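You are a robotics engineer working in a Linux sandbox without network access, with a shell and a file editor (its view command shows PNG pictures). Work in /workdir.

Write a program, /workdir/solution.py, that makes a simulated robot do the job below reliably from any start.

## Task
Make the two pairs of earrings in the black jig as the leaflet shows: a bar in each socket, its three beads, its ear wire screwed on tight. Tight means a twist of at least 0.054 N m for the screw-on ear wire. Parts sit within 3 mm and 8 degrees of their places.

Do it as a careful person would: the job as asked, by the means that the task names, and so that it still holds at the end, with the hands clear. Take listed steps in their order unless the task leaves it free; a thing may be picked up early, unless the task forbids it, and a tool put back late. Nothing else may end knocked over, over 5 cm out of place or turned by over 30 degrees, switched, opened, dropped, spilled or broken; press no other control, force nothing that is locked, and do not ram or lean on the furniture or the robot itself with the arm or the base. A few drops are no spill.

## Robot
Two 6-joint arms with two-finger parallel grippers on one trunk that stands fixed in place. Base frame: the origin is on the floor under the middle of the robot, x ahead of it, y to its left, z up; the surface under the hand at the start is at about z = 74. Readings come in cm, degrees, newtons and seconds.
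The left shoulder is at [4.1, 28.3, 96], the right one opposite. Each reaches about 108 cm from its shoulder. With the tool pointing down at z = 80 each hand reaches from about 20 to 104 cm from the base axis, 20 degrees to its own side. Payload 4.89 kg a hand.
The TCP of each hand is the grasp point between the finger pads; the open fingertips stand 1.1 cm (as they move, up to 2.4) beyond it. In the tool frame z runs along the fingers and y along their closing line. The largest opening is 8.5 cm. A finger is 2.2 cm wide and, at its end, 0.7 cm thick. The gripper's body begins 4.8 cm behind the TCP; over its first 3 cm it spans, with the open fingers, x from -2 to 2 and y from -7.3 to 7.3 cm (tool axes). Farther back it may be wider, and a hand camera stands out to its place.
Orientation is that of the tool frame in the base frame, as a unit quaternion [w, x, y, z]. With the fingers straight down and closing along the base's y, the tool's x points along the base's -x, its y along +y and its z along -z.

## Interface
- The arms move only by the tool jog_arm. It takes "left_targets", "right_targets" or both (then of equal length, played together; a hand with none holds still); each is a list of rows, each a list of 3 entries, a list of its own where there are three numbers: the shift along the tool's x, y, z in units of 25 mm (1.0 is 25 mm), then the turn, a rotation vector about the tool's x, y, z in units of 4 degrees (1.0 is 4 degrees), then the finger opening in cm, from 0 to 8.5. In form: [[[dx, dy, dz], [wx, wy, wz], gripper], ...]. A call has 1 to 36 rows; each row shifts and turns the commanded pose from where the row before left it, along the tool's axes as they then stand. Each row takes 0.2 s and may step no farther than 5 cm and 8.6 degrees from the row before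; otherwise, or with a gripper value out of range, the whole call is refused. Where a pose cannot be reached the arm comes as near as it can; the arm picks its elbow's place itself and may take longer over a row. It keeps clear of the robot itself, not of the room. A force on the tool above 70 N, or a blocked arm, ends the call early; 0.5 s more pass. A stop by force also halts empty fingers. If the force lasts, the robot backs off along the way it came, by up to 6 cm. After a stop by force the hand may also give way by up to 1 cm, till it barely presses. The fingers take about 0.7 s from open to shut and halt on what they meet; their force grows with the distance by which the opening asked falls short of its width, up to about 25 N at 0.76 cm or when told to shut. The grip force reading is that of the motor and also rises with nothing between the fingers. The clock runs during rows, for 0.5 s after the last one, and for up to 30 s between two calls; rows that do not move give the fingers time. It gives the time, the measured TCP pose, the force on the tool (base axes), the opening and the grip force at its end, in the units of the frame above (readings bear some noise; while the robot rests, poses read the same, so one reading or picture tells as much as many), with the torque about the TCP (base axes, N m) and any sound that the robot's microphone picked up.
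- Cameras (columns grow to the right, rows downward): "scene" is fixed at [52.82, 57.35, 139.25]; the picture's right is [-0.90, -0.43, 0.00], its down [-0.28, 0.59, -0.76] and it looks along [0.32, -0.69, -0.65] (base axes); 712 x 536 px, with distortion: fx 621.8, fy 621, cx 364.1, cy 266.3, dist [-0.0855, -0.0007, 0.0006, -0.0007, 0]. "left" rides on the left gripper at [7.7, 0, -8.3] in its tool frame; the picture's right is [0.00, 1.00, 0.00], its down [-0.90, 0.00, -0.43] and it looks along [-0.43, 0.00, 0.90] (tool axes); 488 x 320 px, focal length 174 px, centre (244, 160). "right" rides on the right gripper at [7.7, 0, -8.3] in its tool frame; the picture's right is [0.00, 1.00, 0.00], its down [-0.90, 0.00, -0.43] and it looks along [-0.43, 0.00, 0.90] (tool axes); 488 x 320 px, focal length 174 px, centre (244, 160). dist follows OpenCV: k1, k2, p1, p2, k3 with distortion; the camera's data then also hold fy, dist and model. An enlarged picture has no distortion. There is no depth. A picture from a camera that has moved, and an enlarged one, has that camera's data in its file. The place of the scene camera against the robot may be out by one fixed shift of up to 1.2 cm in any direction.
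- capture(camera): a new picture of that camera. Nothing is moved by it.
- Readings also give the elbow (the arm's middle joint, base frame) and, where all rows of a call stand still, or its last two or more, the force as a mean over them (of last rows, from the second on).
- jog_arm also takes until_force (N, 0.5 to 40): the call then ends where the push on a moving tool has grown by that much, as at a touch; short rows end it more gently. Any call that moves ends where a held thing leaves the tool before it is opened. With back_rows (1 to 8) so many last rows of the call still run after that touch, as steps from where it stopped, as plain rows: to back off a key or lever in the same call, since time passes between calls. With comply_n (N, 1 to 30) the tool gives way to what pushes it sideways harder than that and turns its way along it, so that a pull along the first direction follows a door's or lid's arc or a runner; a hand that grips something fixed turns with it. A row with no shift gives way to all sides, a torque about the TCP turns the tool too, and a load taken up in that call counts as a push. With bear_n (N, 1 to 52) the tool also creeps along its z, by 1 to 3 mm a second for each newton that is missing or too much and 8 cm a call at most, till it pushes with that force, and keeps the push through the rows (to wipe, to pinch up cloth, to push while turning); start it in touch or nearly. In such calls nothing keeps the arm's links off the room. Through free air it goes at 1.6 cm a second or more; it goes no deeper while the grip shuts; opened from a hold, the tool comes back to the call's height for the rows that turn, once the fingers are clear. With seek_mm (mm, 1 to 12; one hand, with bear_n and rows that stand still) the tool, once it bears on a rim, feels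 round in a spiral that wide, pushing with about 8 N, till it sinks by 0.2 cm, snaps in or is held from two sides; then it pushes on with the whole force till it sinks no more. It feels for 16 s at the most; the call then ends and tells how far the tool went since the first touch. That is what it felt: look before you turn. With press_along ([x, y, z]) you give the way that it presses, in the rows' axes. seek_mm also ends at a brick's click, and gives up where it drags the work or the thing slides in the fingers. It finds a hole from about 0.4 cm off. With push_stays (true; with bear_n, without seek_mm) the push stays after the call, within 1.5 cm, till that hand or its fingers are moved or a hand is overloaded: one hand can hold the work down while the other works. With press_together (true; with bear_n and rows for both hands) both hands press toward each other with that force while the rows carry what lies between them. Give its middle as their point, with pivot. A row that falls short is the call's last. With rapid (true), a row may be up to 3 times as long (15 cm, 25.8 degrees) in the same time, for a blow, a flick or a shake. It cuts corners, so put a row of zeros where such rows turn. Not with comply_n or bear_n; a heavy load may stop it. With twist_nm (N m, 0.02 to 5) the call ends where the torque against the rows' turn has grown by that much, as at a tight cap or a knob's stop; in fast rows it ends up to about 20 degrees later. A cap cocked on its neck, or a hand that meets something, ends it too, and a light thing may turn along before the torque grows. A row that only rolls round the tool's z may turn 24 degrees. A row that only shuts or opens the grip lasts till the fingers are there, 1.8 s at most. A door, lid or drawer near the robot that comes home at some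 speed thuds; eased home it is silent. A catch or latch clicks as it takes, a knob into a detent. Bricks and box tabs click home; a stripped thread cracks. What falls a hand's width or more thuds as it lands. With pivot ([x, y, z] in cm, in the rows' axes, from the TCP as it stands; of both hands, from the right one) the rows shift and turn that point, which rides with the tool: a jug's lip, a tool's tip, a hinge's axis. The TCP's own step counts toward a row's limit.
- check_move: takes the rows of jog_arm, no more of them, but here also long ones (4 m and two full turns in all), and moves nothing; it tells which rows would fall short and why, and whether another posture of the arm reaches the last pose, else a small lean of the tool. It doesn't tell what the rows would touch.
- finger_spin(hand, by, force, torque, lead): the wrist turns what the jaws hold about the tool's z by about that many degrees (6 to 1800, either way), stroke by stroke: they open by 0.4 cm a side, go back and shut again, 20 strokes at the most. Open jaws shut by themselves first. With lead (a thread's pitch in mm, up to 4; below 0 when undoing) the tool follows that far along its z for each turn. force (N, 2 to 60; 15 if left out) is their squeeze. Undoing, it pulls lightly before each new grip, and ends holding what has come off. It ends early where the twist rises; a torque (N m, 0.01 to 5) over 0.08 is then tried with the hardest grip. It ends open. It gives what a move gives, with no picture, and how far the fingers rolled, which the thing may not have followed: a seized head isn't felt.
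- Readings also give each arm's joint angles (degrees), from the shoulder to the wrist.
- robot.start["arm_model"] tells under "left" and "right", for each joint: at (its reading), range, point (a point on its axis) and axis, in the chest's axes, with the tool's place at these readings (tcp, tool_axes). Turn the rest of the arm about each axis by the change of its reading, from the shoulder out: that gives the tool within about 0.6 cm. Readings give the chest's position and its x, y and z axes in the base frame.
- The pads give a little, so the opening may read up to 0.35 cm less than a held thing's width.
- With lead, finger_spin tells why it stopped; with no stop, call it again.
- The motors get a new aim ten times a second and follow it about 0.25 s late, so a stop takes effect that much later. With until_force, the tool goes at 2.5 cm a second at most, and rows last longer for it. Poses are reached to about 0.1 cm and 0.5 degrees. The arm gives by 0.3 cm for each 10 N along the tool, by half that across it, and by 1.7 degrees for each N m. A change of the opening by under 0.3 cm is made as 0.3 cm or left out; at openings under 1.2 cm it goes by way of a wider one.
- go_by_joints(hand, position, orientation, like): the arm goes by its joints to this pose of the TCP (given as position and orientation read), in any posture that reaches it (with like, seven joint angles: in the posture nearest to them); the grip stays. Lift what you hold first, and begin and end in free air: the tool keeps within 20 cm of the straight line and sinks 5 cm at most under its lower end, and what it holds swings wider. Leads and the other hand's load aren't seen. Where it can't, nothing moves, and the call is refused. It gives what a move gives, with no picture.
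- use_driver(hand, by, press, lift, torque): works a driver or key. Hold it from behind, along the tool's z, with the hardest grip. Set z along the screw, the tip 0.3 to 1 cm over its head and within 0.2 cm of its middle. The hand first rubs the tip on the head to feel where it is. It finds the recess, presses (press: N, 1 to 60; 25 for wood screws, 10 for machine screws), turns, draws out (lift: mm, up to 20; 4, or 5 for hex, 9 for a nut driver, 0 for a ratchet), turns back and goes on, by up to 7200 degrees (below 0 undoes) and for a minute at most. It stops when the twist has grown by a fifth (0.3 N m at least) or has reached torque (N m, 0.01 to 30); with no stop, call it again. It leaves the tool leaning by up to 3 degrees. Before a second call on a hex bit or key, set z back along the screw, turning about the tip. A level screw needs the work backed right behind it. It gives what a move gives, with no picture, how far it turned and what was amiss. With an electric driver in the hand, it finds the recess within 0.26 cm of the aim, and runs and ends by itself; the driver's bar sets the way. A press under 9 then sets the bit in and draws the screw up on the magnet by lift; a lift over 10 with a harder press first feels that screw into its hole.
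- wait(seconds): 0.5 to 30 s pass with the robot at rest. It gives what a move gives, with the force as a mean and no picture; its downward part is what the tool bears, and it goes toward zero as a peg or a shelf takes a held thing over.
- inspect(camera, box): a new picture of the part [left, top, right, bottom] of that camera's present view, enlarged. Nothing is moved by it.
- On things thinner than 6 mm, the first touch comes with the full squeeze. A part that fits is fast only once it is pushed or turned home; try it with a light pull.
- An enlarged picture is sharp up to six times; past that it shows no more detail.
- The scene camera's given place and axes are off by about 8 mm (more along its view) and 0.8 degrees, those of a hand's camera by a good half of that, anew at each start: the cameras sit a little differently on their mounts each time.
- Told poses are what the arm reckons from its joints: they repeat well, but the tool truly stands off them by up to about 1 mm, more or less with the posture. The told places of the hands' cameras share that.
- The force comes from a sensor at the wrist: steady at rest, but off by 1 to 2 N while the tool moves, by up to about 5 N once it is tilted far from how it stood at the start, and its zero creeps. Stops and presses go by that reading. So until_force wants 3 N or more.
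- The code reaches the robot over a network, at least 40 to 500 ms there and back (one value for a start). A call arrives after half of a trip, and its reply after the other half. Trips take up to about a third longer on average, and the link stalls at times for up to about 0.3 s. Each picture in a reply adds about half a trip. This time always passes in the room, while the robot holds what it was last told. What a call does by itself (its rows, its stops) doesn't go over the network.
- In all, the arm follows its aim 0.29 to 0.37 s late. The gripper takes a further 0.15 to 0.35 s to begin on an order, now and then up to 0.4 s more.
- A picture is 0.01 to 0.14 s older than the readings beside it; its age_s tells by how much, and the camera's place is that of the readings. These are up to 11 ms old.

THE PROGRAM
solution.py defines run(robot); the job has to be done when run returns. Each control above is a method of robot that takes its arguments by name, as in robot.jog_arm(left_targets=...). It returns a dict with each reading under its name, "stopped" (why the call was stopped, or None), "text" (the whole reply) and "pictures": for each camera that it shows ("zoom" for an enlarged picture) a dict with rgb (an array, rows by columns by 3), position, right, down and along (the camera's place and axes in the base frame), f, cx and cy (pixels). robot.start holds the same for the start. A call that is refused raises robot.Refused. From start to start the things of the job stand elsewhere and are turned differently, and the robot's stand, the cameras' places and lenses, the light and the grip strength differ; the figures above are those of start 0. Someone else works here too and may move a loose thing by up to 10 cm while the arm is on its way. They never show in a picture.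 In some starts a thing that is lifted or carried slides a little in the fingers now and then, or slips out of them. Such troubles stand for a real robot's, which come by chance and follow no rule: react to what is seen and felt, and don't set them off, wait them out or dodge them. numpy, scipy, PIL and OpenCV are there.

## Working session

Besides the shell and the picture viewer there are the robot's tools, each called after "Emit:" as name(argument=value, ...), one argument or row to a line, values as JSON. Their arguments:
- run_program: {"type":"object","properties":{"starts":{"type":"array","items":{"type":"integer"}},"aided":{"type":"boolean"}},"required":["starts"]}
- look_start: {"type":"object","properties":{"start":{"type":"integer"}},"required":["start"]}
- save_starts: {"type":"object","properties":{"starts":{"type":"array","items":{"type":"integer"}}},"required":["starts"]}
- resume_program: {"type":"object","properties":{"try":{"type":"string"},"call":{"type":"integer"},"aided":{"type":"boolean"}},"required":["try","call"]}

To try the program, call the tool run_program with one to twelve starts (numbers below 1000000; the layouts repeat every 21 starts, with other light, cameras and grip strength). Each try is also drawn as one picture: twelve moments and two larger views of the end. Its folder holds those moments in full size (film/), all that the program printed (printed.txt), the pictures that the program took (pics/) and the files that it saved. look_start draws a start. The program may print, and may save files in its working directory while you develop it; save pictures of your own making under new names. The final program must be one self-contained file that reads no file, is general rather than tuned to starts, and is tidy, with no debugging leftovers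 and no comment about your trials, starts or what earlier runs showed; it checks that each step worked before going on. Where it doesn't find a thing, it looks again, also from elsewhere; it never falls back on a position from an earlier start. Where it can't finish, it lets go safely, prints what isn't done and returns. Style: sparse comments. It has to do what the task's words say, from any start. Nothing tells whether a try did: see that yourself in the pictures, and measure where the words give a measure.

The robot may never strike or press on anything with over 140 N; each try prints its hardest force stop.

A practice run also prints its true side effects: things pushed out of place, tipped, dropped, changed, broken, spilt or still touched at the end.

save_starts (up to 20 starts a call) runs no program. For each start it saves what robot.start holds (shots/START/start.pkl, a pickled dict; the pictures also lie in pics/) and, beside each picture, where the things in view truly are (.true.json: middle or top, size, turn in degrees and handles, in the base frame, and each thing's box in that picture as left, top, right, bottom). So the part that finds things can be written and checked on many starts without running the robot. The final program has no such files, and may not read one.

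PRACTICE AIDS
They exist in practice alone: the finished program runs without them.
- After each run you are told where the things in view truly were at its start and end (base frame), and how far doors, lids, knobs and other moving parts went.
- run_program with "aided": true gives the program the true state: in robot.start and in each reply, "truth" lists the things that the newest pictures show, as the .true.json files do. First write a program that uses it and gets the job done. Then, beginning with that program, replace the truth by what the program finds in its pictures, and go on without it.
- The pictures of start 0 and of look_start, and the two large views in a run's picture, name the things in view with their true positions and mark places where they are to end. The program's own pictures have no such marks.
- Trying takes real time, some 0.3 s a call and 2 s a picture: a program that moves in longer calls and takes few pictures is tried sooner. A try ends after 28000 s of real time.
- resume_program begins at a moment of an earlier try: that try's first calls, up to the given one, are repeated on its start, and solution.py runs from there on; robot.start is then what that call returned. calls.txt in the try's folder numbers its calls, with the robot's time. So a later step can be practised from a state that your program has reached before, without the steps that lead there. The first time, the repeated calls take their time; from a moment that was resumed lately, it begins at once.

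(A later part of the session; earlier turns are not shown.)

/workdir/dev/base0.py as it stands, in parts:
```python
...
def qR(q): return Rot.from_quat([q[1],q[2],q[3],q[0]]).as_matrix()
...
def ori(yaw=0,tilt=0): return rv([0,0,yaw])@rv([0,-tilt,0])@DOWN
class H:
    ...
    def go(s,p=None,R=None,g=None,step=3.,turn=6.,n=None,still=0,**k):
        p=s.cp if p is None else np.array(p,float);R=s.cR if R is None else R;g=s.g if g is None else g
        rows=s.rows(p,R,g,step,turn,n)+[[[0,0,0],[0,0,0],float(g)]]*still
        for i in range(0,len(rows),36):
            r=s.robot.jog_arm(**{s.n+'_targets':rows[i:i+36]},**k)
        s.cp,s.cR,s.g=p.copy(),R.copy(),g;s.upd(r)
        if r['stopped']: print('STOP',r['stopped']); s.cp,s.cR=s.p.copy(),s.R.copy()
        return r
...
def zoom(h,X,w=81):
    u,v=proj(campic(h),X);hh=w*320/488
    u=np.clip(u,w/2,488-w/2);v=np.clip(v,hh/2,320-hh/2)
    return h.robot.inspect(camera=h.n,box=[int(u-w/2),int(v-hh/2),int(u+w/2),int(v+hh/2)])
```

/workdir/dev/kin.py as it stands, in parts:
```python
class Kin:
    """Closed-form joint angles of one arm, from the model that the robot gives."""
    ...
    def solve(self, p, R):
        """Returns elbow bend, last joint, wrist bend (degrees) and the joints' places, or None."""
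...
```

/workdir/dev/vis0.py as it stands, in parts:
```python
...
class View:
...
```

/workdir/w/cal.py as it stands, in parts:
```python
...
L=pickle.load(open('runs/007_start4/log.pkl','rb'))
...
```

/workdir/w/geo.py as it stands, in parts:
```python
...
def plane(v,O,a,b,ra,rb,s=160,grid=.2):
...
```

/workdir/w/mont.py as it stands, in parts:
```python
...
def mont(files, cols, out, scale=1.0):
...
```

View /workdir/w/m1.png

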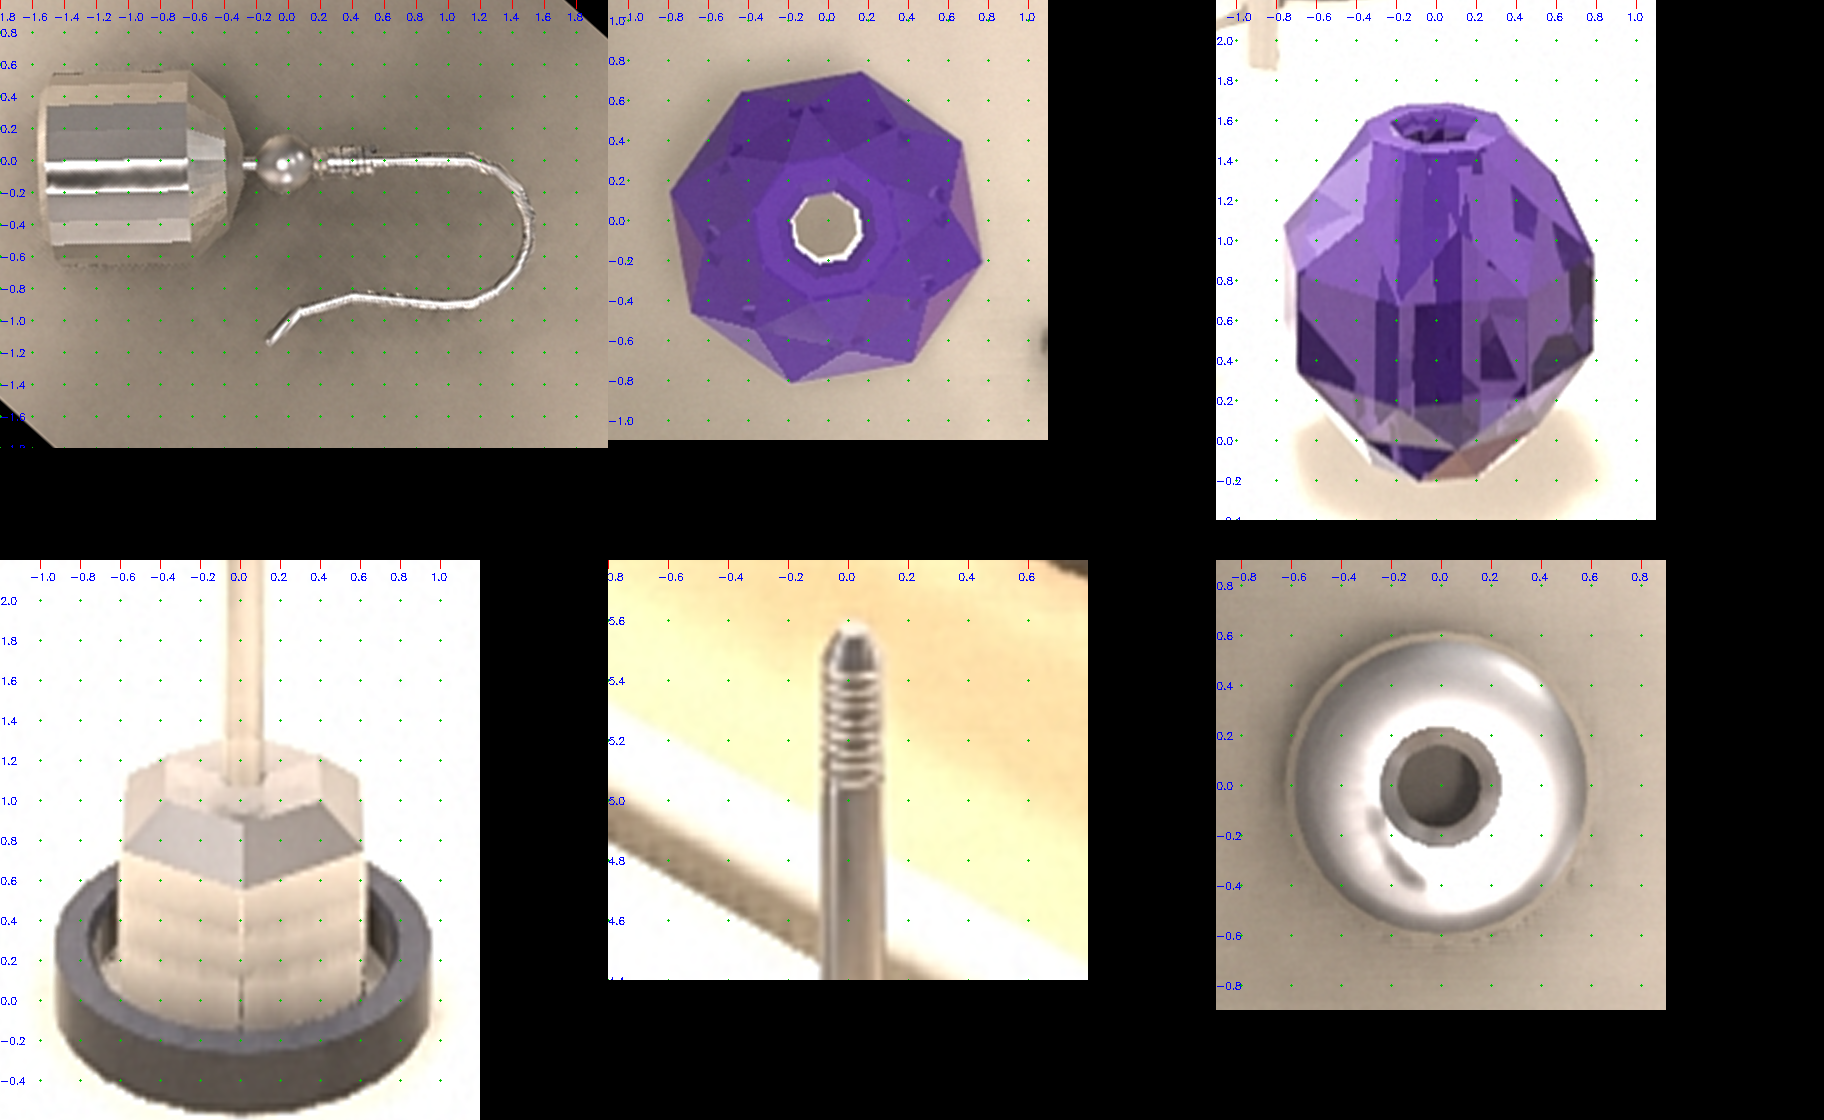

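```bash
cd /workdir && cat > w/geo3.py <<'E'
exec(open('/workdir/w/geo.py').read().split("if __name__=='__main__':\n    print('tip'")[0])
cal=pickle.load(open('w/cal4.pkl','rb'))
a=np.radians(25.46);MR=np.array([[0,1,0],[-np.cos(a),0,-np.sin(a)],[-np.sin(a),0,np.cos(a)]]).T
ims=[]
for i in [19,21,23,52,54]:
    l=L[i];v=View(l,cal[l['hand']][:6]);Rt=v.R0@MR.T;pt=v.p0-Rt@[7.7,0,-8.3]
    ims.append(plane(v,pt+Rt@[1.1,0,0],Rt[:,1],Rt[:,2],(-2.9,.9) if l['open']>3 else (-1.9,1.9),(-1.6,2.8),120,.4))
v=View(L[4],cal['right'][:6]);ims.append(plane(v,[84.24,4.74-6.58,76.5],[0,1,0],[-1,0,0],(-1.3,1.3),(-1.3,1.3),180))
mont(ims,3,'w/m1.png')
s=pickle.load(open('shots/4/start.pkl','rb'));p=s['pictures']['left'];print(qR(s['left_orientation']).T@np.array([p['right'],p['down'],p['along']]).T,qR(s['left_orientation']).T@(p['position']-s['left_position']))
for k in range(21):
    s=pickle.load(open(f'shots/{k}/start.pkl','rb'))
    print(k,[(np.round(qR(s[h+'_orientation']).T@(s['pictures'][h]['position']-s[h+'_position']),2),np.round(qR(s[h+'_orientation']).T@s['pictures'][h]['along'],3),s['pictures'][h]['f'],s['pictures'][h]['rgb'].shape,'dist' in s['pictures'][h]) for h in ['left','right']][k%2],s['pictures']['scene']['f'])
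E
python3 w/geo3.py
```

```text
[[-0.    -0.902 -0.431]
 [ 1.     0.    -0.001]
 [ 0.001 -0.431  0.902]] [ 7.727  0.11  -8.325]
0 (array([ 7.79,  0.  , -8.29]), array([-0.429,  0.   ,  0.903]), 174.5, (320, 488, 3), False) 621.8
1 (array([ 7.68,  0.02, -8.29]), array([-0.432, -0.002,  0.902]), 174.5, (320, 488, 3), False) 627.4
2 (array([ 7.76,  0.07, -8.29]), array([-0.431, -0.002,  0.902]), 174.5, (320, 488, 3), False) 620.6
3 (array([ 7.65,  0.02, -8.29]), array([-0.43 ,  0.001,  0.903]), 174.5, (320, 488, 3), False) 673.5
4 (array([ 7.73,  0.11, -8.32]), array([-0.431, -0.001,  0.902]), 174.5, (320, 488, 3), False) 673.5
5 (array([ 7.7 ,  0.04, -8.28]), array([-0.43 ,  0.001,  0.903]), 174.5, (320, 488, 3), False) 673.5
6 (array([ 7.74,  0.1 , -8.33]), array([-0.43 ,  0.001,  0.903]), 174.5, (320, 488, 3), False) 673.5
7 (array([ 7.72,  0.01, -8.26]), array([-0.43 ,  0.001,  0.903]), 174.5, (320, 488, 3), False) 673.5
8 (array([ 7.76,  0.01, -8.3 ]), array([-0.43 ,  0.002,  0.903]), 174.5, (320, 488, 3), False) 673.5
9 (array([ 7.68, -0.03, -8.29]), array([-0.43 ,  0.   ,  0.903]), 174.5, (320, 488, 3), False) 673.5
10 (array([ 7.61, -0.06, -8.32]), array([-0.43 , -0.   ,  0.903]), 174.5, (320, 488, 3), False) 673.5
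11 (array([ 7.68,  0.01, -8.28]), array([-0.432,  0.001,  0.902]), 174.5, (320, 488, 3), False) 625.0
12 (array([ 7.62, -0.07, -8.33]), array([-0.431,  0.   ,  0.902]), 174.5, (320, 488, 3), False) 597.1
13 (array([ 7.71, -0.02, -8.28]), array([-0.432, -0.   ,  0.902]), 174.5, (320, 488, 3), False) 673.5
14 (array([ 7.77, -0.01, -8.3 ]), array([-0.43 , -0.   ,  0.903]), 174.5, (320, 488, 3), False) 673.5
15 (array([ 7.68, -0.01, -8.28]), array([-0.43 , -0.001,  0.903]), 174.5, (320, 488, 3), False) 576.0
16 (array([ 7.68, -0.1 , -8.33]), array([-0.431,  0.001,  0.902]), 174.5, (320, 488, 3), False) 673.5
17 (array([ 7.67,  0.  , -8.29]), array([-0.431, -0.001,  0.902]), 174.5, (320, 488, 3), False) 623.9
18 (array([ 7.63, -0.07, -8.3 ]), array([-0.428,  0.001,  0.904]), 174.5, (320, 488, 3), False) 673.5
19 (array([ 7.65,  0.  , -8.29]), array([-0.43 ,  0.   ,  0.903]), 174.5, (320, 488, 3), False) 673.5
20 (array([ 7.75,  0.05, -8.31]), array([-0.428,  0.   ,  0.904]), 174.5, (320, 488, 3), False) 673.5
```

View /workdir/w/m1.png

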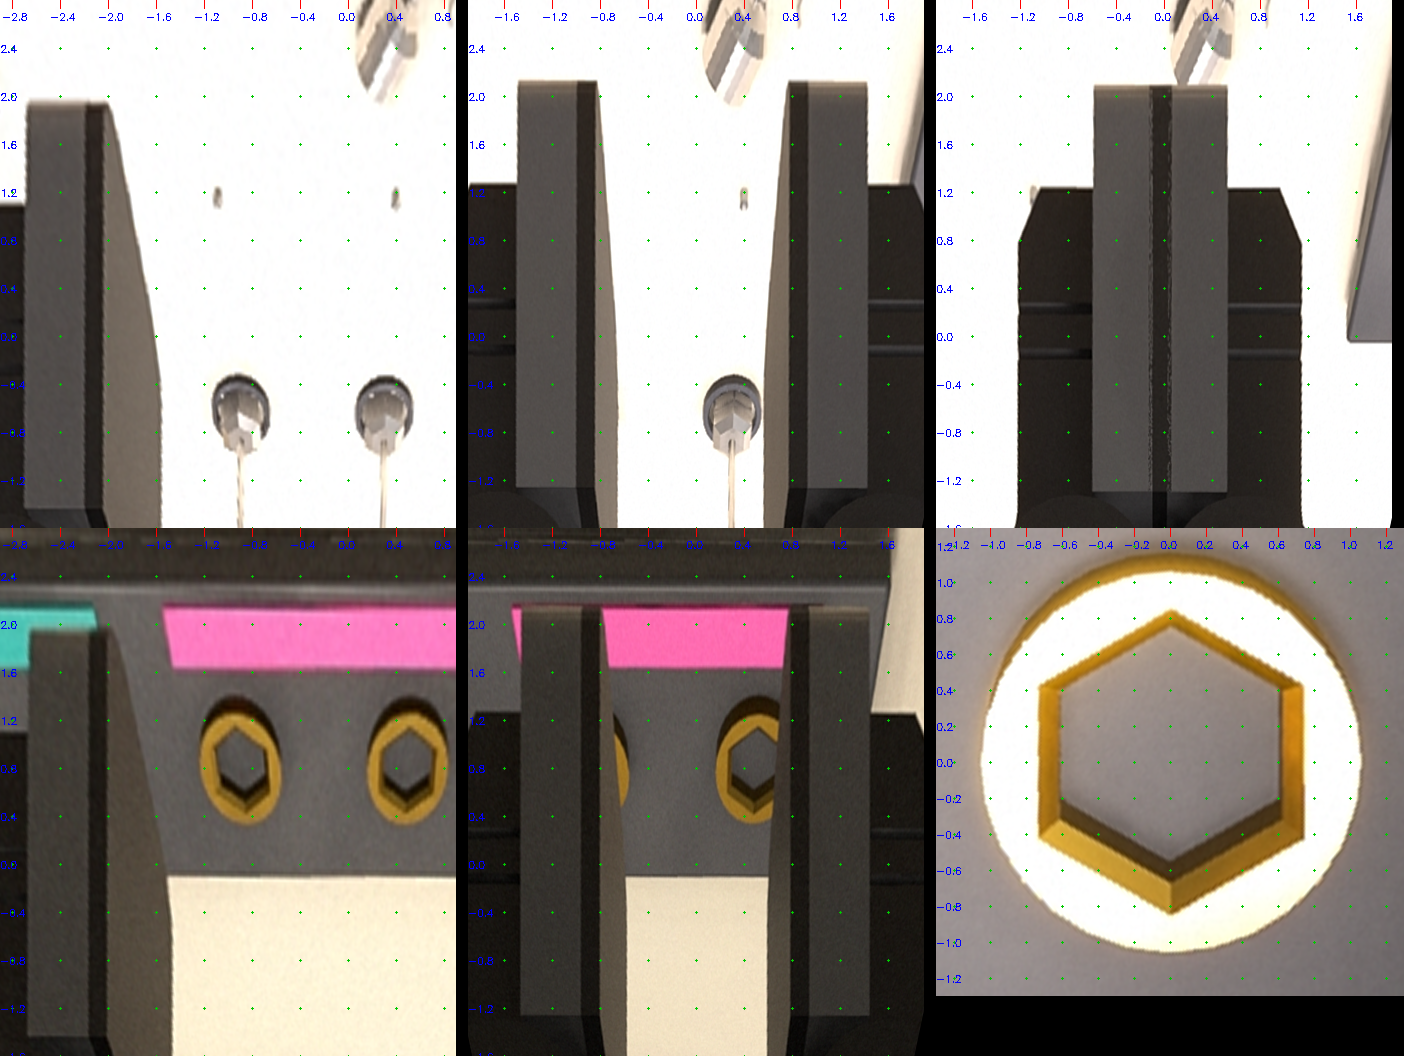

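```bash
cd /workdir && cat > dev/base1.py <<'E'
import os
MODEL=pickle.load(open('/workdir/shots/4/start.pkl','rb'))['arm_model']
class G(H):
    def __init__(s,robot,n):
        super().__init__(robot,n);s.k=Kin(MODEL[n],np.array([0,0,96.]))
    def ok(s,p,R,b=12):
        q=s.k.solve(np.array(p,float),R);return q is not None and q['bend']>b and abs(q['roll'])<168
    def viewpose(s,X,dist,yaw,tilt,ang=12):
        R=ori(yaw,tilt);ray=R@np.array([-np.sin(np.radians(ang)),0,np.cos(np.radians(ang))])
        return np.array(X)-dist*ray-R@np.array([7.7,0,-8.3]),R
    def to(s,p,R=None,g=None,**k):
        s.cp=s.p.copy();s.go(p,R,g,**k)
    def fine(s,p,R=None,g=None):
        s.to(p,R,g)
        for _ in range(2):
            e=np.round(np.array(p)-s.p,1)
            if abs(e).max()<.05: break
            s.go(s.cp+e)
        s.say('fine',np.array(p)-s.p)
    def rel(s,d,**k): return s.go(s.cp+np.array(d,float),**k)
    def push(s,d,F=4,step=.15,**k):
        r=s.go(s.cp+np.array(d,float),step=step,until_force=F,**k);s.say('push');return r
    def say(s,t='',*a):
        print(t,*a,'| t',s.r['time_s'],'p',s.p,'open',s.open,'F',s.r[s.n+'_wrist_force'],'M',s.r[s.n+'_moment'],'gf',s.r[s.n+'_grip_force'],[l for l in s.r['text'].split('\n') if not l.startswith(('left','right','chest','time'))])
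LOG=[]
def rec(tag,h,r):
    p=list(r['pictures'].values())[0];LOG.append(dict(tag=tag,hand=h.n,open=h.open,tp=h.p.copy(),tR=h.R.copy(),**p));dump();return p
def dump(n='log.pkl'): pickle.dump(LOG,open(n,'wb'))
def tr(r,key): return [(t['name'][:14],t['centre'],t['yaw'],t['tilt']) for t in r.get('truth',[]) if key(t)]
E
cat dev/base0.py dev/kin.py dev/base1.py > solution.py; cat >> solution.py <<'E'
def run(robot):
    L,R=G(robot,'left'),G(robot,'right')
    S=np.array([84.25,-1.86,76.1])
    p,O=L.viewpose(S+[0,0,3],27,-55,50,22);print(p,L.ok(p,O));L.go([60,25,100]);L.go(p,O,g=8.5)
    def shot(tag):
        rec(tag,R,zoom(R,R.p+R.R@[0,0,2.6],100));r=zoom(L,S+[0,0,3.3],70);rec(tag,L,r)
        print('   ',tag,tr(r,lambda t:np.hypot(*(np.array(t['centre'])-S)[:2])<2))
    R.go([75,-12,95],ori(0),g=2.5)
    R.fine([89.74,-8.75,85]);R.fine([89.74,-8.75,79.35]);R.go(g=0,still=1);R.say('grip');shot('gripbar')
    R.rel([0,0,3.5]);R.say('lift')
    R.fine([S[0],S[1],79.35+1.3+.8]);shot('hover')
    R.push([0,0,-1.1]);shot('in')
    R.go(g=2.5);R.say('open');R.rel([0,0,6]);shot('free')
    z=76.1+1.1
    for name,X,h,yaw in [('purple',[74.03,-10.06,74.8],1.6,-13),('ron',[70.42,-6.25,74.8],.8,0),('teal',[85.53,-20.25,74.8],1.6,12)]:
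        X=np.array(X);d=.5 if h>1 else .2
        R.to([R.p[0],R.p[1],87]);R.to(X+[0,0,12],ori(yaw),g=2.6);R.fine(X+[0,0,4.5]);shot('pre')
        R.fine(X+[0,0,2.3+d]);R.go(g=0,still=1);R.say('grip');shot('grip')
        R.to([R.p[0],R.p[1],87]);R.to([S[0],S[1],87],ori(0))
        R.fine([S[0],S[1],81.7+.3+2.3+d]);shot('hover')
        R.push([0,0,-1.3]);R.push([0,0,z+2.3+d-.2-R.p[2]],step=.4);shot('down')
        R.go(g=2.6);R.to([R.p[0],R.p[1],86]);shot('free');z+=h
E
```

```text
(no output)
```

Emit:
run_program(
  starts=[4],
  aided=true,
)

```text
start 4: the program ran to its end; ended at 84 s after 93 calls; force stops 0; side effects: none; picture: runs/008_start4/film.png
truly, at the start (base frame, cm): earring bar middle [89.7, 18.3, 77.6], turned -90.0 degrees; chunky pink bicone middle [65.3, -8.7, 74.8], turned -74.0 degrees; silver rondelle middle [81.0, 23.7, 75.2], turned 5.0 degrees; chunky pink bicone middle [72.2, 33.1, 74.8], turned -78.0 degrees; earring bar middle [89.7, 22.9, 77.6], turned -90.0 degrees; chunky pink bicone middle [69.2, 16.6, 75.6], turned 45.0 degrees; silver rondelle middle [70.6, 10.6, 75.2], turned -38.0 degrees; chunky pink bicone middle [71.1, 2.5, 75.6], turned 180.0 degrees; earring bar middle [89.7, -8.7, 77.6], turned -90.0 degrees; chunky purple bicone middle [74.0, -10.0, 75.6], turned 77.0 degrees; silver rondelle middle [76.9, -6.1, 75.2], turned 76.0 degrees; chunky teal bicone middle [65.4, -17.8, 74.8], turned -166.0 degrees; earring bar middle [89.7, -13.3, 77.6], turned -90.0 degrees; chunky purple bicone middle [82.3, -18.8, 75.6], turned -117.0 degrees; silver rondelle middle [70.4, -6.2, 75.2], turned 102.0 degrees; chunky teal bicone middle [85.5, -20.2, 75.6], turned -78.0 degrees
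truly, at the end (base frame, cm): earring bar middle [89.7, 18.3, 77.6], turned -90.0 degrees; chunky pink bicone middle [65.3, -8.7, 74.8], turned -74.0 degrees; silver rondelle middle [81.0, 23.7, 75.2], turned 5.0 degrees; chunky pink bicone middle [72.2, 33.1, 74.8], turned -78.0 degrees; earring bar middle [89.7, 22.9, 77.6], turned -90.0 degrees; chunky pink bicone middle [69.2, 16.6, 75.6], turned 46.0 degrees; silver rondelle middle [70.6, 10.6, 75.2], turned -38.0 degrees; chunky pink bicone middle [71.1, 2.5, 75.6], turned 180.0 degrees; earring bar middle [84.2, -1.8, 78.8], turned -90.0 degrees; chunky purple bicone middle [84.3, -1.8, 77.9], turned 90.0 degrees; silver rondelle middle [76.9, -6.1, 75.2], turned 77.0 degrees; chunky teal bicone middle [65.4, -17.8, 74.8], turned -166.0 degrees; earring bar middle [89.7, -13.3, 77.6], turned -90.0 degrees; chunky purple bicone middle [82.3, -18.8, 75.6], turned -117.0 degrees; silver rondelle middle [84.2, -1.8, 79.1], turned 109.0 degrees; chunky teal bicone middle [91.3, -16.1, 75.5], turned -52.0 degrees
7 []
push | t 59.9 p [84.28 -1.85 81.13] open 1.19 F [-0.3, 0.1, 0.0] M [-0.01, -0.04, 0.01] gf 41.5 []
    down [('earring bar', [84.2, -1.8, 78.8], -90.0, 0), ('chunky purple ', [84.3, -1.8, 77.9], 90.0, 0), ('silver rondell', [84.2, -1.9, 79.1], 107.0, 1)]
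    free [('earring bar', [84.2, -1.8, 78.8], -90.0, 0), ('chunky purple ', [84.3, -1.8, 77.9], 90.0, 0), ('silver rondell', [84.2, -1.8, 79.1], 109.0, 0)]
fine [ 0.03 -0.04  0.02] | t 68.0 p [ 85.5  -20.21  79.28] open 2.55 F [-0.2, -0.1, 0.3] M [0.0, -0.04, 0.03] gf 0.0 []
    pre [('earring bar', [84.2, -1.8, 78.8], -90.0, 0), ('chunky purple ', [84.3, -1.8, 77.9], 90.0, 0), ('silver rondell', [84.2, -1.8, 79.1], 109.0, 0)]
fine [0.   0.04 0.01] | t 70.0 p [ 85.53 -20.29  77.59] open 2.55 F [-0.9, -0.1, 1.1] M [0.02, -0.02, 0.0] gf 0.1 []
grip | t 71.6 p [ 85.55 -20.32  77.49] open 0.0 F [-0.3, -0.1, 0.1] M [0.02, -0.04, 0.02] gf 34.0 []
    grip [('earring bar', [84.2, -1.8, 78.8], -90.0, 0), ('chunky purple ', [84.3, -1.8, 77.9], 90.0, 0), ('silver rondell', [84.2, -1.8, 79.1], 109.0, 0)]
fine [0.   0.05 0.05] | t 77.3 p [84.25 -1.91 84.75] open 0.0 F [-0.2, 0.3, 0.2] M [-0.04, -0.03, 0.02] gf 33.5 []
    hover [('earring bar', [84.2, -1.8, 78.8], -90.0, 0), ('chunky purple ', [84.3, -1.8, 77.9], 90.0, 0), ('silver rondell', [84.2, -1.8, 79.1], 109.0, 0)]
STOP stopped in row 9 (right hand): the force on the tool changed by as much as was asked; the commanded pose now lies on the row's line, as far along as the tool got
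push | t 79.8 p [84.25 -1.88 83.98] open 0.0 F [0.0, -0.1, 1.3] M [0.0, 0.01, 0.02] gf 33.6 ["stopped in row 9 (right hand): the force on the tool changed by as much as was asked; the commanded pose now lies on the row's line, as far along as the tool got"]
STOP stopped in row 3 (right hand): the force on the tool changed by as much as was asked; the commanded pose now lies on the row's line, as far along as the tool got
push | t 81.0 p [84.27 -1.87 83.98] open 0.0 F [0.0, -0.3, 1.5] M [0.02, 0.02, 0.02] gf 33.7 ["stopped in row 3 (right hand): the force on the tool changed by as much as was asked; the commanded pose now lies on the row's line, as far along as the tool got"]
    down [('earring bar', [84.2, -1.8, 78.8], -90.0, 0), ('chunky purple ', [84.3, -1.8, 77.9], 90.0, 0), ('silver rondell', [84.2, -1.8, 79.1], 109.0, 0)]
    free [('earring bar', [84.2, -1.8, 78.8], -90.0, 0), ('chunky purple ', [84.3, -1.8, 77.9], 90.0, 0), ('silver rondell', [84.2, -1.8, 79.1], 109.0, 0)]
```

```bash
cd /workdir && cat > w/show.py <<'E'
import sys,pickle,glob,cv2;sys.path.insert(0,'/workdir/w');from mont import mont
D=sorted(glob.glob('/workdir/runs/*'))[-1]
L=pickle.load(open(D+'/log.pkl','rb'))
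idx=eval(sys.argv[3]) if len(sys.argv)>3 else range(len(L))
ims=[]
for i in idx:
    im=L[i]['rgb'][...,::-1].copy();cv2.putText(im,f"{i} {L[i]['tag']}",(5,20),0,.7,(0,0,255),2);ims.append(im)
mont(ims,int(sys.argv[1]),'/workdir/w/m1.png',float(sys.argv[2]))
E
D=$(ls -d runs/* | tail -1); cut -c1-260 $D/printed.txt; python3 w/show.py 6 .62
```

```text
[76.007  9.912 88.007] True
fine [ 0.05 -0.03 -0.04] | t 10.8 p [89.69 -8.72 85.04] open 2.52 F [-0.3, 0.1, -0.2] M [-0.02, -0.04, 0.01] gf 0.0 []
fine [-0.01 -0.03  0.03] | t 11.9 p [89.75 -8.72 79.32] open 2.52 F [-0.4, 0.0, 0.0] M [0.0, -0.05, 0.02] gf 0.1 []
grip | t 13.6 p [89.75 -8.72 79.29] open 0.2 F [-0.5, -0.1, 0.3] M [0.0, -0.06, 0.02] gf 35.6 []
    gripbar []
lift | t 14.9 p [89.74 -8.68 82.82] open 0.2 F [-0.7, -0.2, -0.4] M [0.03, -0.09, 0.01] gf 35.2 []
fine [-0.05  0.03 -0.01] | t 16.2 p [84.3  -1.89 81.46] open 0.2 F [-0.2, -0.1, -0.1] M [0.01, -0.03, 0.02] gf 35.4 []
    hover [('earring bar', [84.3, -1.9, 79.8], -90.0, 0)]
STOP stopped in row 8 (right hand): the force on the tool changed by as much as was asked; the commanded pose now lies on the row's line, as far along as the tool got
push | t 18.8 p [84.25 -1.84 80.49] open 0.2 F [-0.4, 0.5, 0.7] M [0.02, -0.04, 0.01] gf 34.9 ["stopped in row 8 (right hand): the force on the tool changed by as much as was asked; the commanded pose now lies on the row's line, as far along as the tool got"]
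    in [('earring bar', [84.2, -1.8, 78.8], -90.0, 0)]
open | t 20.5 p [84.25 -1.84 80.49] open 2.48 F [-0.3, 0.0, 0.2] M [-0.01, -0.04, 0.02] gf 0.0 []
    free [('earring bar', [84.2, -1.8, 78.8], -90.0, 0)]
fine [0.04 0.   0.04] | t 26.7 p [ 73.99 -10.06  79.26] open 2.48 F [-0.3, 0.1, 0.1] M [-0.01, -0.03, 0.02] gf 0.0 []
    pre [('earring bar', [84.2, -1.8, 78.8], -90.0, 0)]
fine [ 0.04 -0.01 -0.15] | t 29.8 p [ 73.99 -10.05  77.75] open 2.52 F [-3.5, 1.6, 11.1] M [0.18, -0.05, 0.04] gf 1.4 []
grip | t 31.3 p [74.07 -9.77 77.8 ] open 1.6 F [-0.6, 8.0, 10.1] M [0.33, -0.11, 0.06] gf 42.1 []
    grip [('earring bar', [84.2, -1.8, 78.8], -90.0, 0)]
fine [-0.01 -0.03  0.  ] | t 35.7 p [84.26 -1.83 84.8 ] open 1.6 F [-0.2, -0.1, -0.2] M [0.01, -0.04, 0.02] gf 41.3 []
    hover [('earring bar', [84.2, -1.8, 78.8], -90.0, 0), ('chunky purple ', [84.3, -1.8, 82.7], 90.0, 1)]
push | t 38.4 p [84.3  -1.83 83.52] open 1.6 F [0.1, 0.1, 0.0] M [-0.02, 0.01, 0.01] gf 42.0 []
push | t 41.1 p [84.3  -1.82 80.01] open 1.6 F [-0.6, -0.2, 3.2] M [0.02, -0.03, 0.02] gf 42.4 []
    down [('earring bar', [84.2, -1.8, 78.8], -90.0, 1), ('chunky purple ', [84.3, -1.8, 77.9], 90.0, 1)]
    free [('earring bar', [84.2, -1.8, 78.8], -90.0, 0), ('chunky purple ', [84.3, -1.8, 77.9], 90.0, 0)]
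fine [ 0.03  0.03 -0.01] | t 48.1 p [70.39 -6.28 79.31] open 2.55 F [-0.2, 0.0, 0.3] M [0.0, -0.02, 0.02] gf 0.1 []
    pre [('earring bar', [84.2, -1.8, 78.8], -90.0, 0), ('chunky purple ', [84.3, -1.8, 77.9], 90.0, 0)]
fine [0.02 0.   0.04] | t 49.2 p [70.4  -6.25 77.26] open 2.55 F [0.1, 0.2, 0.1] M [-0.03, 0.02, 0.02] gf 0.0 []
grip | t 50.9 p [70.39 -6.24 77.25] open 1.19 F [-0.1, 0.3, 0.4] M [-0.03, 0.0, 0.01] gf 42.1 []
    grip [('earring bar', [84.2, -1.8, 78.8], -90.0, 0), ('chunky purple ', [84.3, -1.8, 77.9], 90.0, 0)]
fine [-0.03  0.01 -0.01] | t 55.2 p [84.28 -1.87 84.51] open 1.19 F [0.0, 0.2, -0.1] M [-0.03, -0.01, 0.02] gf 41.9 []
    hover [('earring bar', [84.2, -1.8, 78.8], -90.0, 0), ('chunky purple ', [84.3, -1.8, 77.9], 90.0, 0), ('silver rondell', [84.2, -1.9, 82.5], 107.0, 1)]
push | t 58.0 p [84.26 -1.84 83.2 ] open 1.19 F [0.1, 0.3, 0.1] M [-0.05, 0.01, 0.02] gf 41.7 []
push | t 59.9 p [84.28 -1.85 81.13] open 1.19 F [-0.3, 0.1, 0.0] M [-0.01, -0.04, 0.01] gf 41.5 []
    down [('earring bar', [84.2, -1.8, 78.8], -90.0, 0), ('chunky purple ', [84.3, -1.8, 77.9], 90.0, 0), ('silver rondell', [84.2, -1.9, 79.1], 107.0, 1)]
    free [('earring bar', [84.2, -1.8, 78.8], -90.0, 0), ('chunky purple ', [84.3, -1.8, 77.9], 90.0, 0), ('silver rondell', [84.2, -1.8, 79.1], 109.0, 0)]
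fine [ 0.03 -0.04  0.02] | t 68.0 p [ 85.5  -20.21  79.28] open 2.55 F [-0.2, -0.1, 0.3] M [0.0, -0.04, 0.03] gf 0.0 []
    pre [('earring bar', [84.2, -1.8, 78.8], -90.0, 0), ('chunky purple ', [84.3, -1.8, 77.9], 90.0, 0), ('silver rondell', [84.2, -1.8, 79.1], 109.0, 0)]
fine [0.   0.04 0.01] | t 70.0 p [ 85.53 -20.29  77.59] open 2.55 F [-0.9, -0.1, 1.1] M [0.02, -0.02, 0.0] gf 0.1 []
grip | t 71.6 p [ 85.55 -20.32  77.49] open 0.0 F [-0.3, -0.1, 0.1] M [0.02, -0.04, 0.02] gf 34.0 []
    grip [('earring bar', [84.2, -1.8, 78.8], -90.0, 0), ('chunky purple ', [84.3, -1.8, 77.9], 90.0, 0), ('silver rondell', [84.2, -1.8, 79.1], 109.0, 0)]
fine [0.   0.05 0.05] | t 77.3 p [84.25 -1.91 84.75] open 0.0 F [-0.2, 0.3, 0.2] M [-0.04, -0.03, 0.02] gf 33.5 []
    hover [('earring bar', [84.2, -1.8, 78.8], -90.0, 0), ('chunky purple ', [84.3, -1.8, 77.9], 90.0, 0), ('silver rondell', [84.2, -1.8, 79.1], 109.0, 0)]
STOP stopped in row 9 (right hand): the force on the tool changed by as much as was asked; the commanded pose now lies on the row's line, as far along as the tool got
push | t 79.8 p [84.25 -1.88 83.98] open 0.0 F [0.0, -0.1, 1.3] M [0.0, 0.01, 0.02] gf 33.6 ["stopped in row 9 (right hand): the force on the tool changed by as much as was asked; the commanded pose now lies on the row's line, as far along as the tool got"]
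STOP stopped in row 3 (right hand): the force on the tool changed by as much as was asked; the commanded pose now lies on the row's line, as far along as the tool got
push | t 81.0 p [84.27 -1.87 83.98] open 0.0 F [0.0, -0.3, 1.5] M [0.02, 0.02, 0.02] gf 33.7 ["stopped in row 3 (right hand): the force on the tool changed by as much as was asked; the commanded pose now lies on the row's line, as far along as the tool got"]
    down [('earring bar', [84.2, -1.8, 78.8], -90.0, 0), ('chunky purple ', [84.3, -1.8, 77.9], 90.0, 0), ('silver rondell', [84.2, -1.8, 79.1], 109.0, 0)]
    free [('earring bar', [84.2, -1.8, 78.8], -90.0, 0), ('chunky purple ', [84.3, -1.8, 77.9], 90.0, 0), ('silver rondell', [84.2, -1.8, 79.1], 109.0, 0)]
```

View /workdir/w/m1.png

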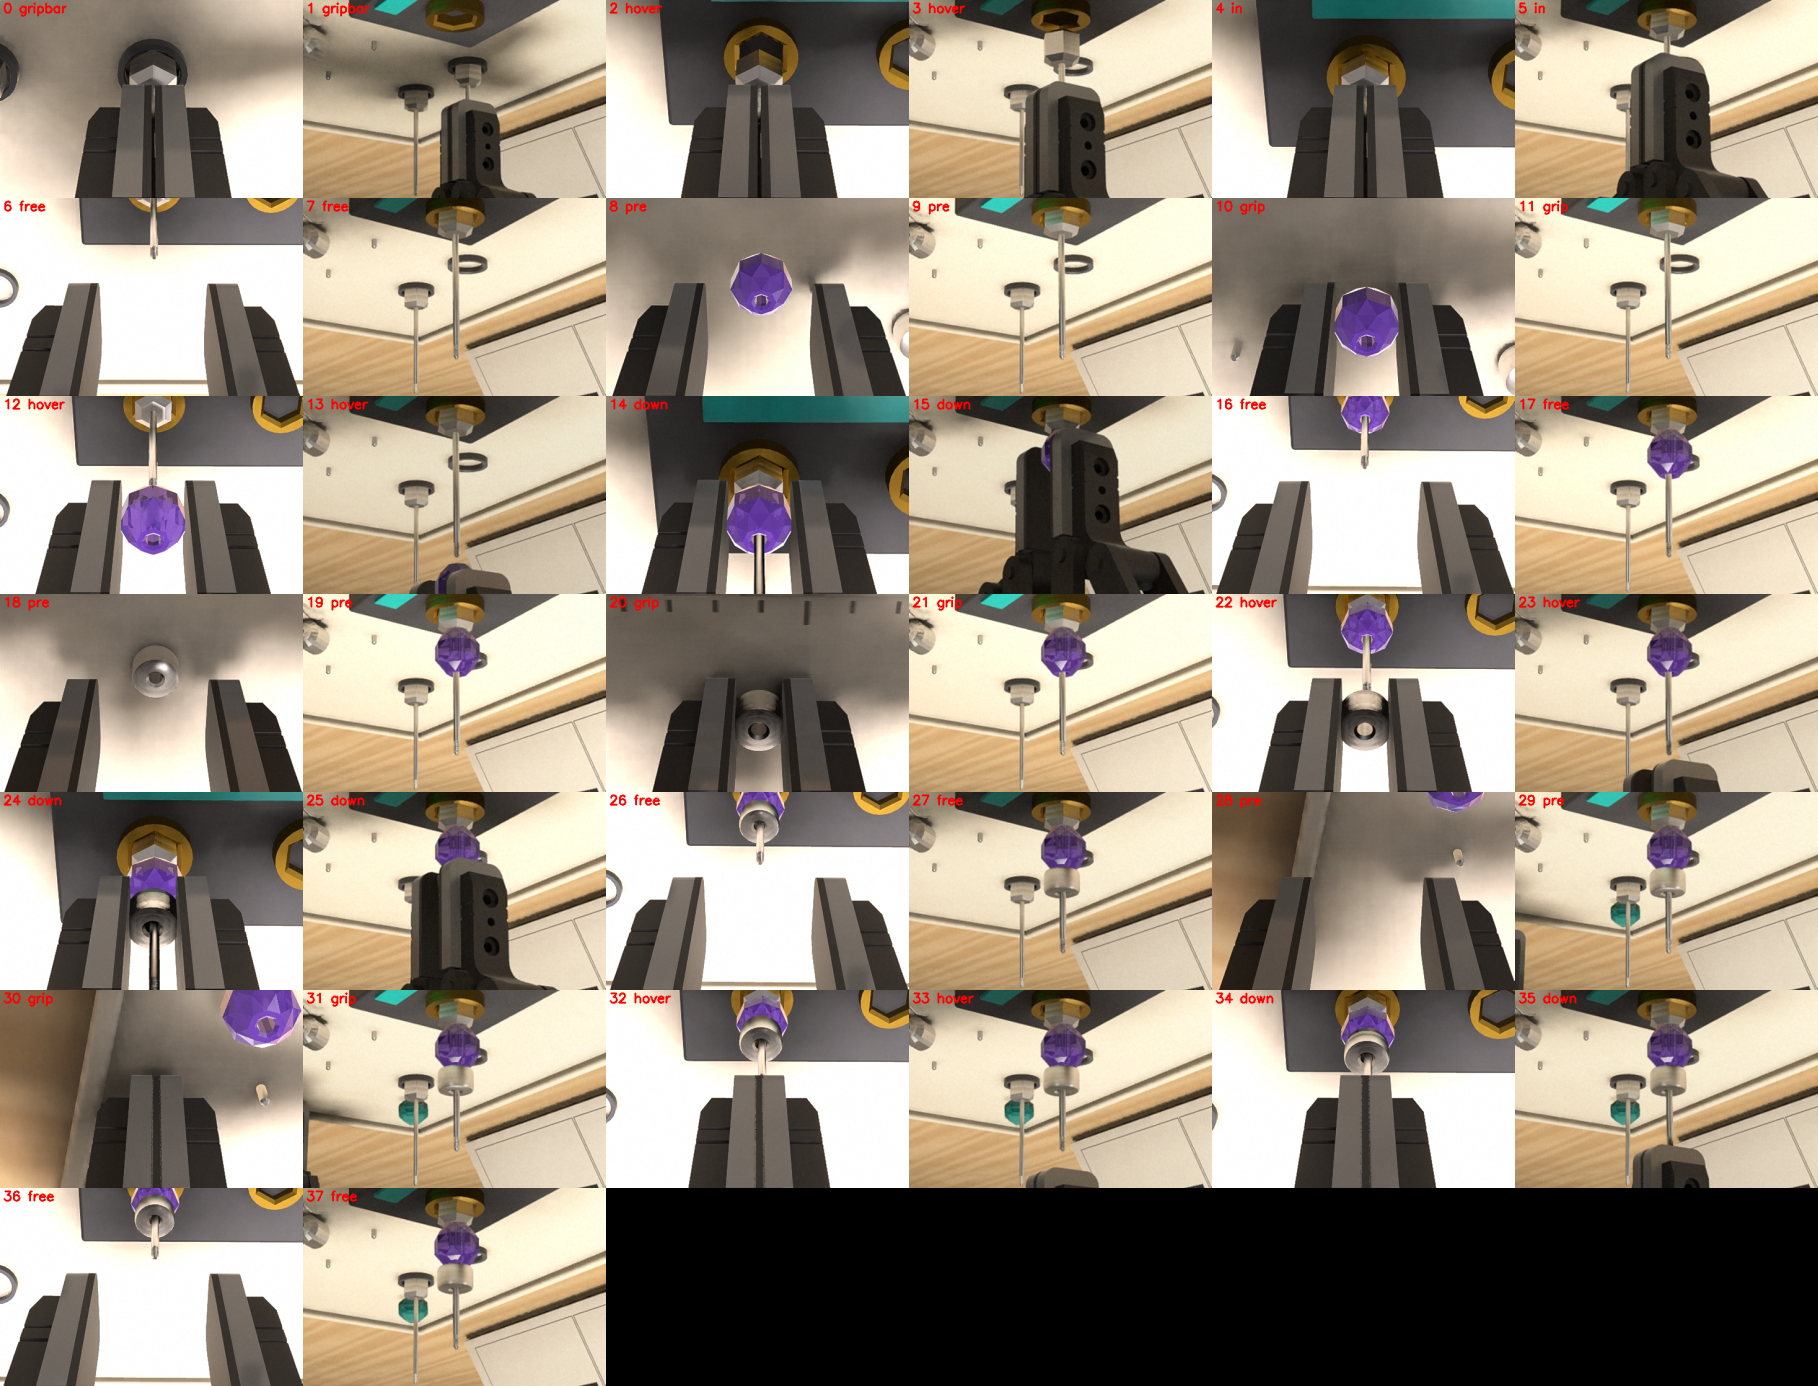

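```bash
cd /workdir && cat dev/base0.py dev/kin.py dev/base1.py > solution.py; cat >> solution.py <<'E'
def run(robot):
    L,R=G(robot,'left'),G(robot,'right')
    S=np.array([84.25,-1.84,76.0])
    def shot(tag,own=True):
        if own: rec(tag,R,zoom(R,R.p+R.R@[0,0,1.8],100))
        r=zoom(L,S+[0,0,6],60);rec(tag,L,r)
        print('   ',tag,tr(r,lambda t:'wire' in t['name'] or np.hypot(*(np.array(t['centre'])-S)[:2])<2))
    X=np.array([82.33,-18.85,74.8]);d=.65
    R.to([R.p[0],R.p[1],87]);R.to(X+[0,0,12],ori(-4.5),g=2.6);R.fine(X+[0,0,4.5])
    R.fine(X+[0,0,2.3+d]);R.go(g=0,still=1);R.say('grip')
    R.to([R.p[0],R.p[1],87]);R.to([S[0],S[1],87],ori(0))
    R.fine([S[0],S[1],81.6+.3+2.3+d]);R.push([0,0,-2.3]);R.go(g=2.6);R.to([R.p[0],R.p[1],88]);shot('free',0)
    L.go(L.cp+[-8,16,8])
    ax=np.array([-.665,.747,0]);C=np.array([73.007,6.658,75.4])-1.07*ax
    L.go([55,35,105],ori(0))
    O=ori(131.7,-45);Ct=np.array([-.75,0,2.03]);P=C-O@Ct
    R.to([76,2,90],ori(65,-10));R.to(P+[0,0,6],O,g=2.4);R.fine(P+[0,0,1]);rec('pre',R,zoom(R,C,100))
    R.push([0,0,-1.6]);R.rel([0,0,.15]);R.say('low');print('planned',P);Ct=O.T@(C-R.p);print('Ct',Ct)
    R.go(g=0,still=1);R.say('grip');rec('grip',R,zoom(R,C,100))
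    R.rel([0,0,8]);R.to([76,2,90],ori(65,0));R.to([80,-2,90],ori(0,45))
    p,O=L.viewpose(S+[0,0,6],24,-80,60,22);print(p,L.ok(p,O));L.go([70,25,100],ori(-40,30));L.go(p,O,g=8.5)
    O=ori(0,45);B=Ct+np.array([.707,0,.707])*.45
    R.fine(S+[0,0,5.6+.3]-O@B,O);shot('hover')
    R.push([0,0,-.9],F=3,step=.1);shot('on')
E
```

```text
(no output)
```

Emit:
resume_program(
  try="runs/008_start4",
  call=93,
  aided=true,
)

```text
start 4: the program ran to its end; ended at 142 s after 38 calls; force stops 0; side effects: ew hook1 is still touched; picture: runs/009_start4/film.png
truly, at the start (base frame, cm): earring bar middle [89.7, 18.3, 77.6], turned -90.0 degrees; chunky pink bicone middle [65.3, -8.7, 74.8], turned -74.0 degrees; silver rondelle middle [81.0, 23.7, 75.2], turned 5.0 degrees; chunky pink bicone middle [72.2, 33.1, 74.8], turned -78.0 degrees; earring bar middle [89.7, 22.9, 77.6], turned -90.0 degrees; chunky pink bicone middle [69.2, 16.6, 75.6], turned 45.0 degrees; silver rondelle middle [70.6, 10.6, 75.2], turned -38.0 degrees; chunky pink bicone middle [71.1, 2.5, 75.6], turned 180.0 degrees; earring bar middle [89.7, -8.7, 77.6], turned -90.0 degrees; chunky purple bicone middle [74.0, -10.0, 75.6], turned 77.0 degrees; silver rondelle middle [76.9, -6.1, 75.2], turned 76.0 degrees; chunky teal bicone middle [65.4, -17.8, 74.8], turned -166.0 degrees; earring bar middle [89.7, -13.3, 77.6], turned -90.0 degrees; chunky purple bicone middle [82.3, -18.8, 75.6], turned -117.0 degrees; silver rondelle middle [70.4, -6.2, 75.2], turned 102.0 degrees; chunky teal bicone middle [85.5, -20.2, 75.6], turned -78.0 degrees
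truly, at the end (base frame, cm): earring bar middle [89.7, 18.3, 77.6], turned -90.0 degrees; chunky pink bicone middle [65.3, -8.7, 74.8], turned -74.0 degrees; chunky pink bicone middle [72.2, 33.1, 74.8], turned -78.0 degrees; earring bar middle [89.7, 22.9, 77.6], turned -90.0 degrees; chunky pink bicone middle [69.2, 16.6, 75.6], turned 46.0 degrees; silver rondelle middle [70.6, 10.6, 75.2], turned -38.0 degrees; chunky pink bicone middle [71.1, 2.5, 75.6], turned 180.0 degrees; earring bar middle [84.2, -1.8, 78.8], turned -90.0 degrees; chunky purple bicone middle [84.3, -1.8, 77.9], turned 90.0 degrees; silver rondelle middle [76.9, -6.1, 75.2], turned 77.0 degrees; chunky teal bicone middle [65.4, -17.8, 74.8], turned -166.0 degrees; earring bar middle [89.7, -13.3, 77.6], turned -90.0 degrees; chunky purple bicone middle [84.2, -1.8, 80.3], turned -114.0 degrees; silver rondelle middle [84.2, -1.8, 79.1], turned 109.0 degrees; chunky teal bicone middle [91.3, -16.1, 75.5], turned -52.0 degrees; screw-on ear wire middle [84.3, -2.1, 82.9], turned 112.0 degrees
 F [-0.1, 0.1, 0.2] M [-0.02, -0.01, 0.02] gf 0.1 []
fine [-0.01 -0.01  0.04] | t 90.0 p [ 82.34 -18.84  77.71] open 2.58 F [0.0, 0.2, 0.0] M [-0.01, -0.01, 0.02] gf 0.1 []
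grip | t 91.5 p [ 82.34 -18.84  77.71] open 1.5 F [-0.4, 0.1, 0.2] M [-0.01, -0.06, 0.02] gf 41.7 []
fine [0.02 0.05 0.05] | t 97.7 p [84.23 -1.89 84.8 ] open 1.5 F [-0.1, 0.3, 0.1] M [-0.05, -0.01, 0.01] gf 41.6 []
push | t 101.7 p [84.27 -1.88 82.52] open 1.5 F [-0.4, -0.1, 0.1] M [0.02, -0.05, 0.03] gf 41.4 []
    free [('earring bar', [84.2, -1.8, 78.8], -90.0, 0), ('chunky purple ', [84.3, -1.8, 77.9], 90.0, 0), ('chunky purple ', [84.2, -1.8, 80.3], -114.0, 0), ('silver rondell', [84.2, -1.8, 79.1], 109.0, 0)]
fine [-0.034  0.024 -0.014] | t 117.1 p [73.15  6.51 78.38] open 2.28 F [-1.1, -1.4, -0.8] M [0.04, -0.12, 0.2] gf 0.0 []
STOP stopped in row 11 (right hand): the force on the tool changed by as much as was asked; the commanded pose now lies on the row's line, as far along as the tool got
push | t 119.8 p [73.12  6.54 77.29] open 2.28 F [-1.0, -1.4, 0.3] M [0.02, -0.11, 0.19] gf 0.1 ["stopped in row 11 (right hand): the force on the tool changed by as much as was asked; the commanded pose now lies on the row's line, as far along as the tool got"]
low | t 120.8 p [73.12  6.53 77.43] open 2.28 F [-0.9, -1.6, -1.0] M [0.05, -0.09, 0.19] gf 0.0 []
planned [73.116  6.534 77.366]
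Ct [-0.799 -0.     2.071]
grip | t 122.5 p [73.11  6.53 77.43] open 1.16 F [-0.9, -1.3, -0.8] M [0.04, -0.09, 0.18] gf 41.9 []
[82.04  10.695 87.859] True
fine [-0.03   0.03  -0.011] | t 139.2 p [82.25 -1.87 83.26] open 1.16 F [-1.7, 0.0, 0.3] M [0.01, -0.07, 0.02] gf 41.7 []
    hover [('earring bar', [84.2, -1.8, 78.8], -90.0, 0), ('chunky purple ', [84.3, -1.8, 77.9], 90.0, 0), ('chunky purple ', [84.2, -1.8, 80.3], -114.0, 0), ('silver rondell', [84.2, -1.8, 79.1], 109.0, 0)]
STOP stopped in row 10 (right hand): the force on the tool changed by as much as was asked; the commanded pose now lies on the row's line, as far along as the tool got
push | t 142.2 p [82.22 -1.85 82.6 ] open 1.16 F [-1.6, -0.6, 1.5] M [0.06, -0.03, 0.08] gf 41.8 ["stopped in row 10 (right hand): the force on the tool changed by as much as was asked; the commanded pose now lies on the row's line, as far along as the tool got"]
    on [('earring bar', [84.2, -1.8, 78.8], -90.0, 0), ('chunky purple ', [84.3, -1.8, 77.9], 90.0, 0), ('chunky purple ', [84.2, -1.8, 80.3], -114.0, 0), ('silver rondell', [84.2, -1.8, 79.1], 109.0, 0)]
```

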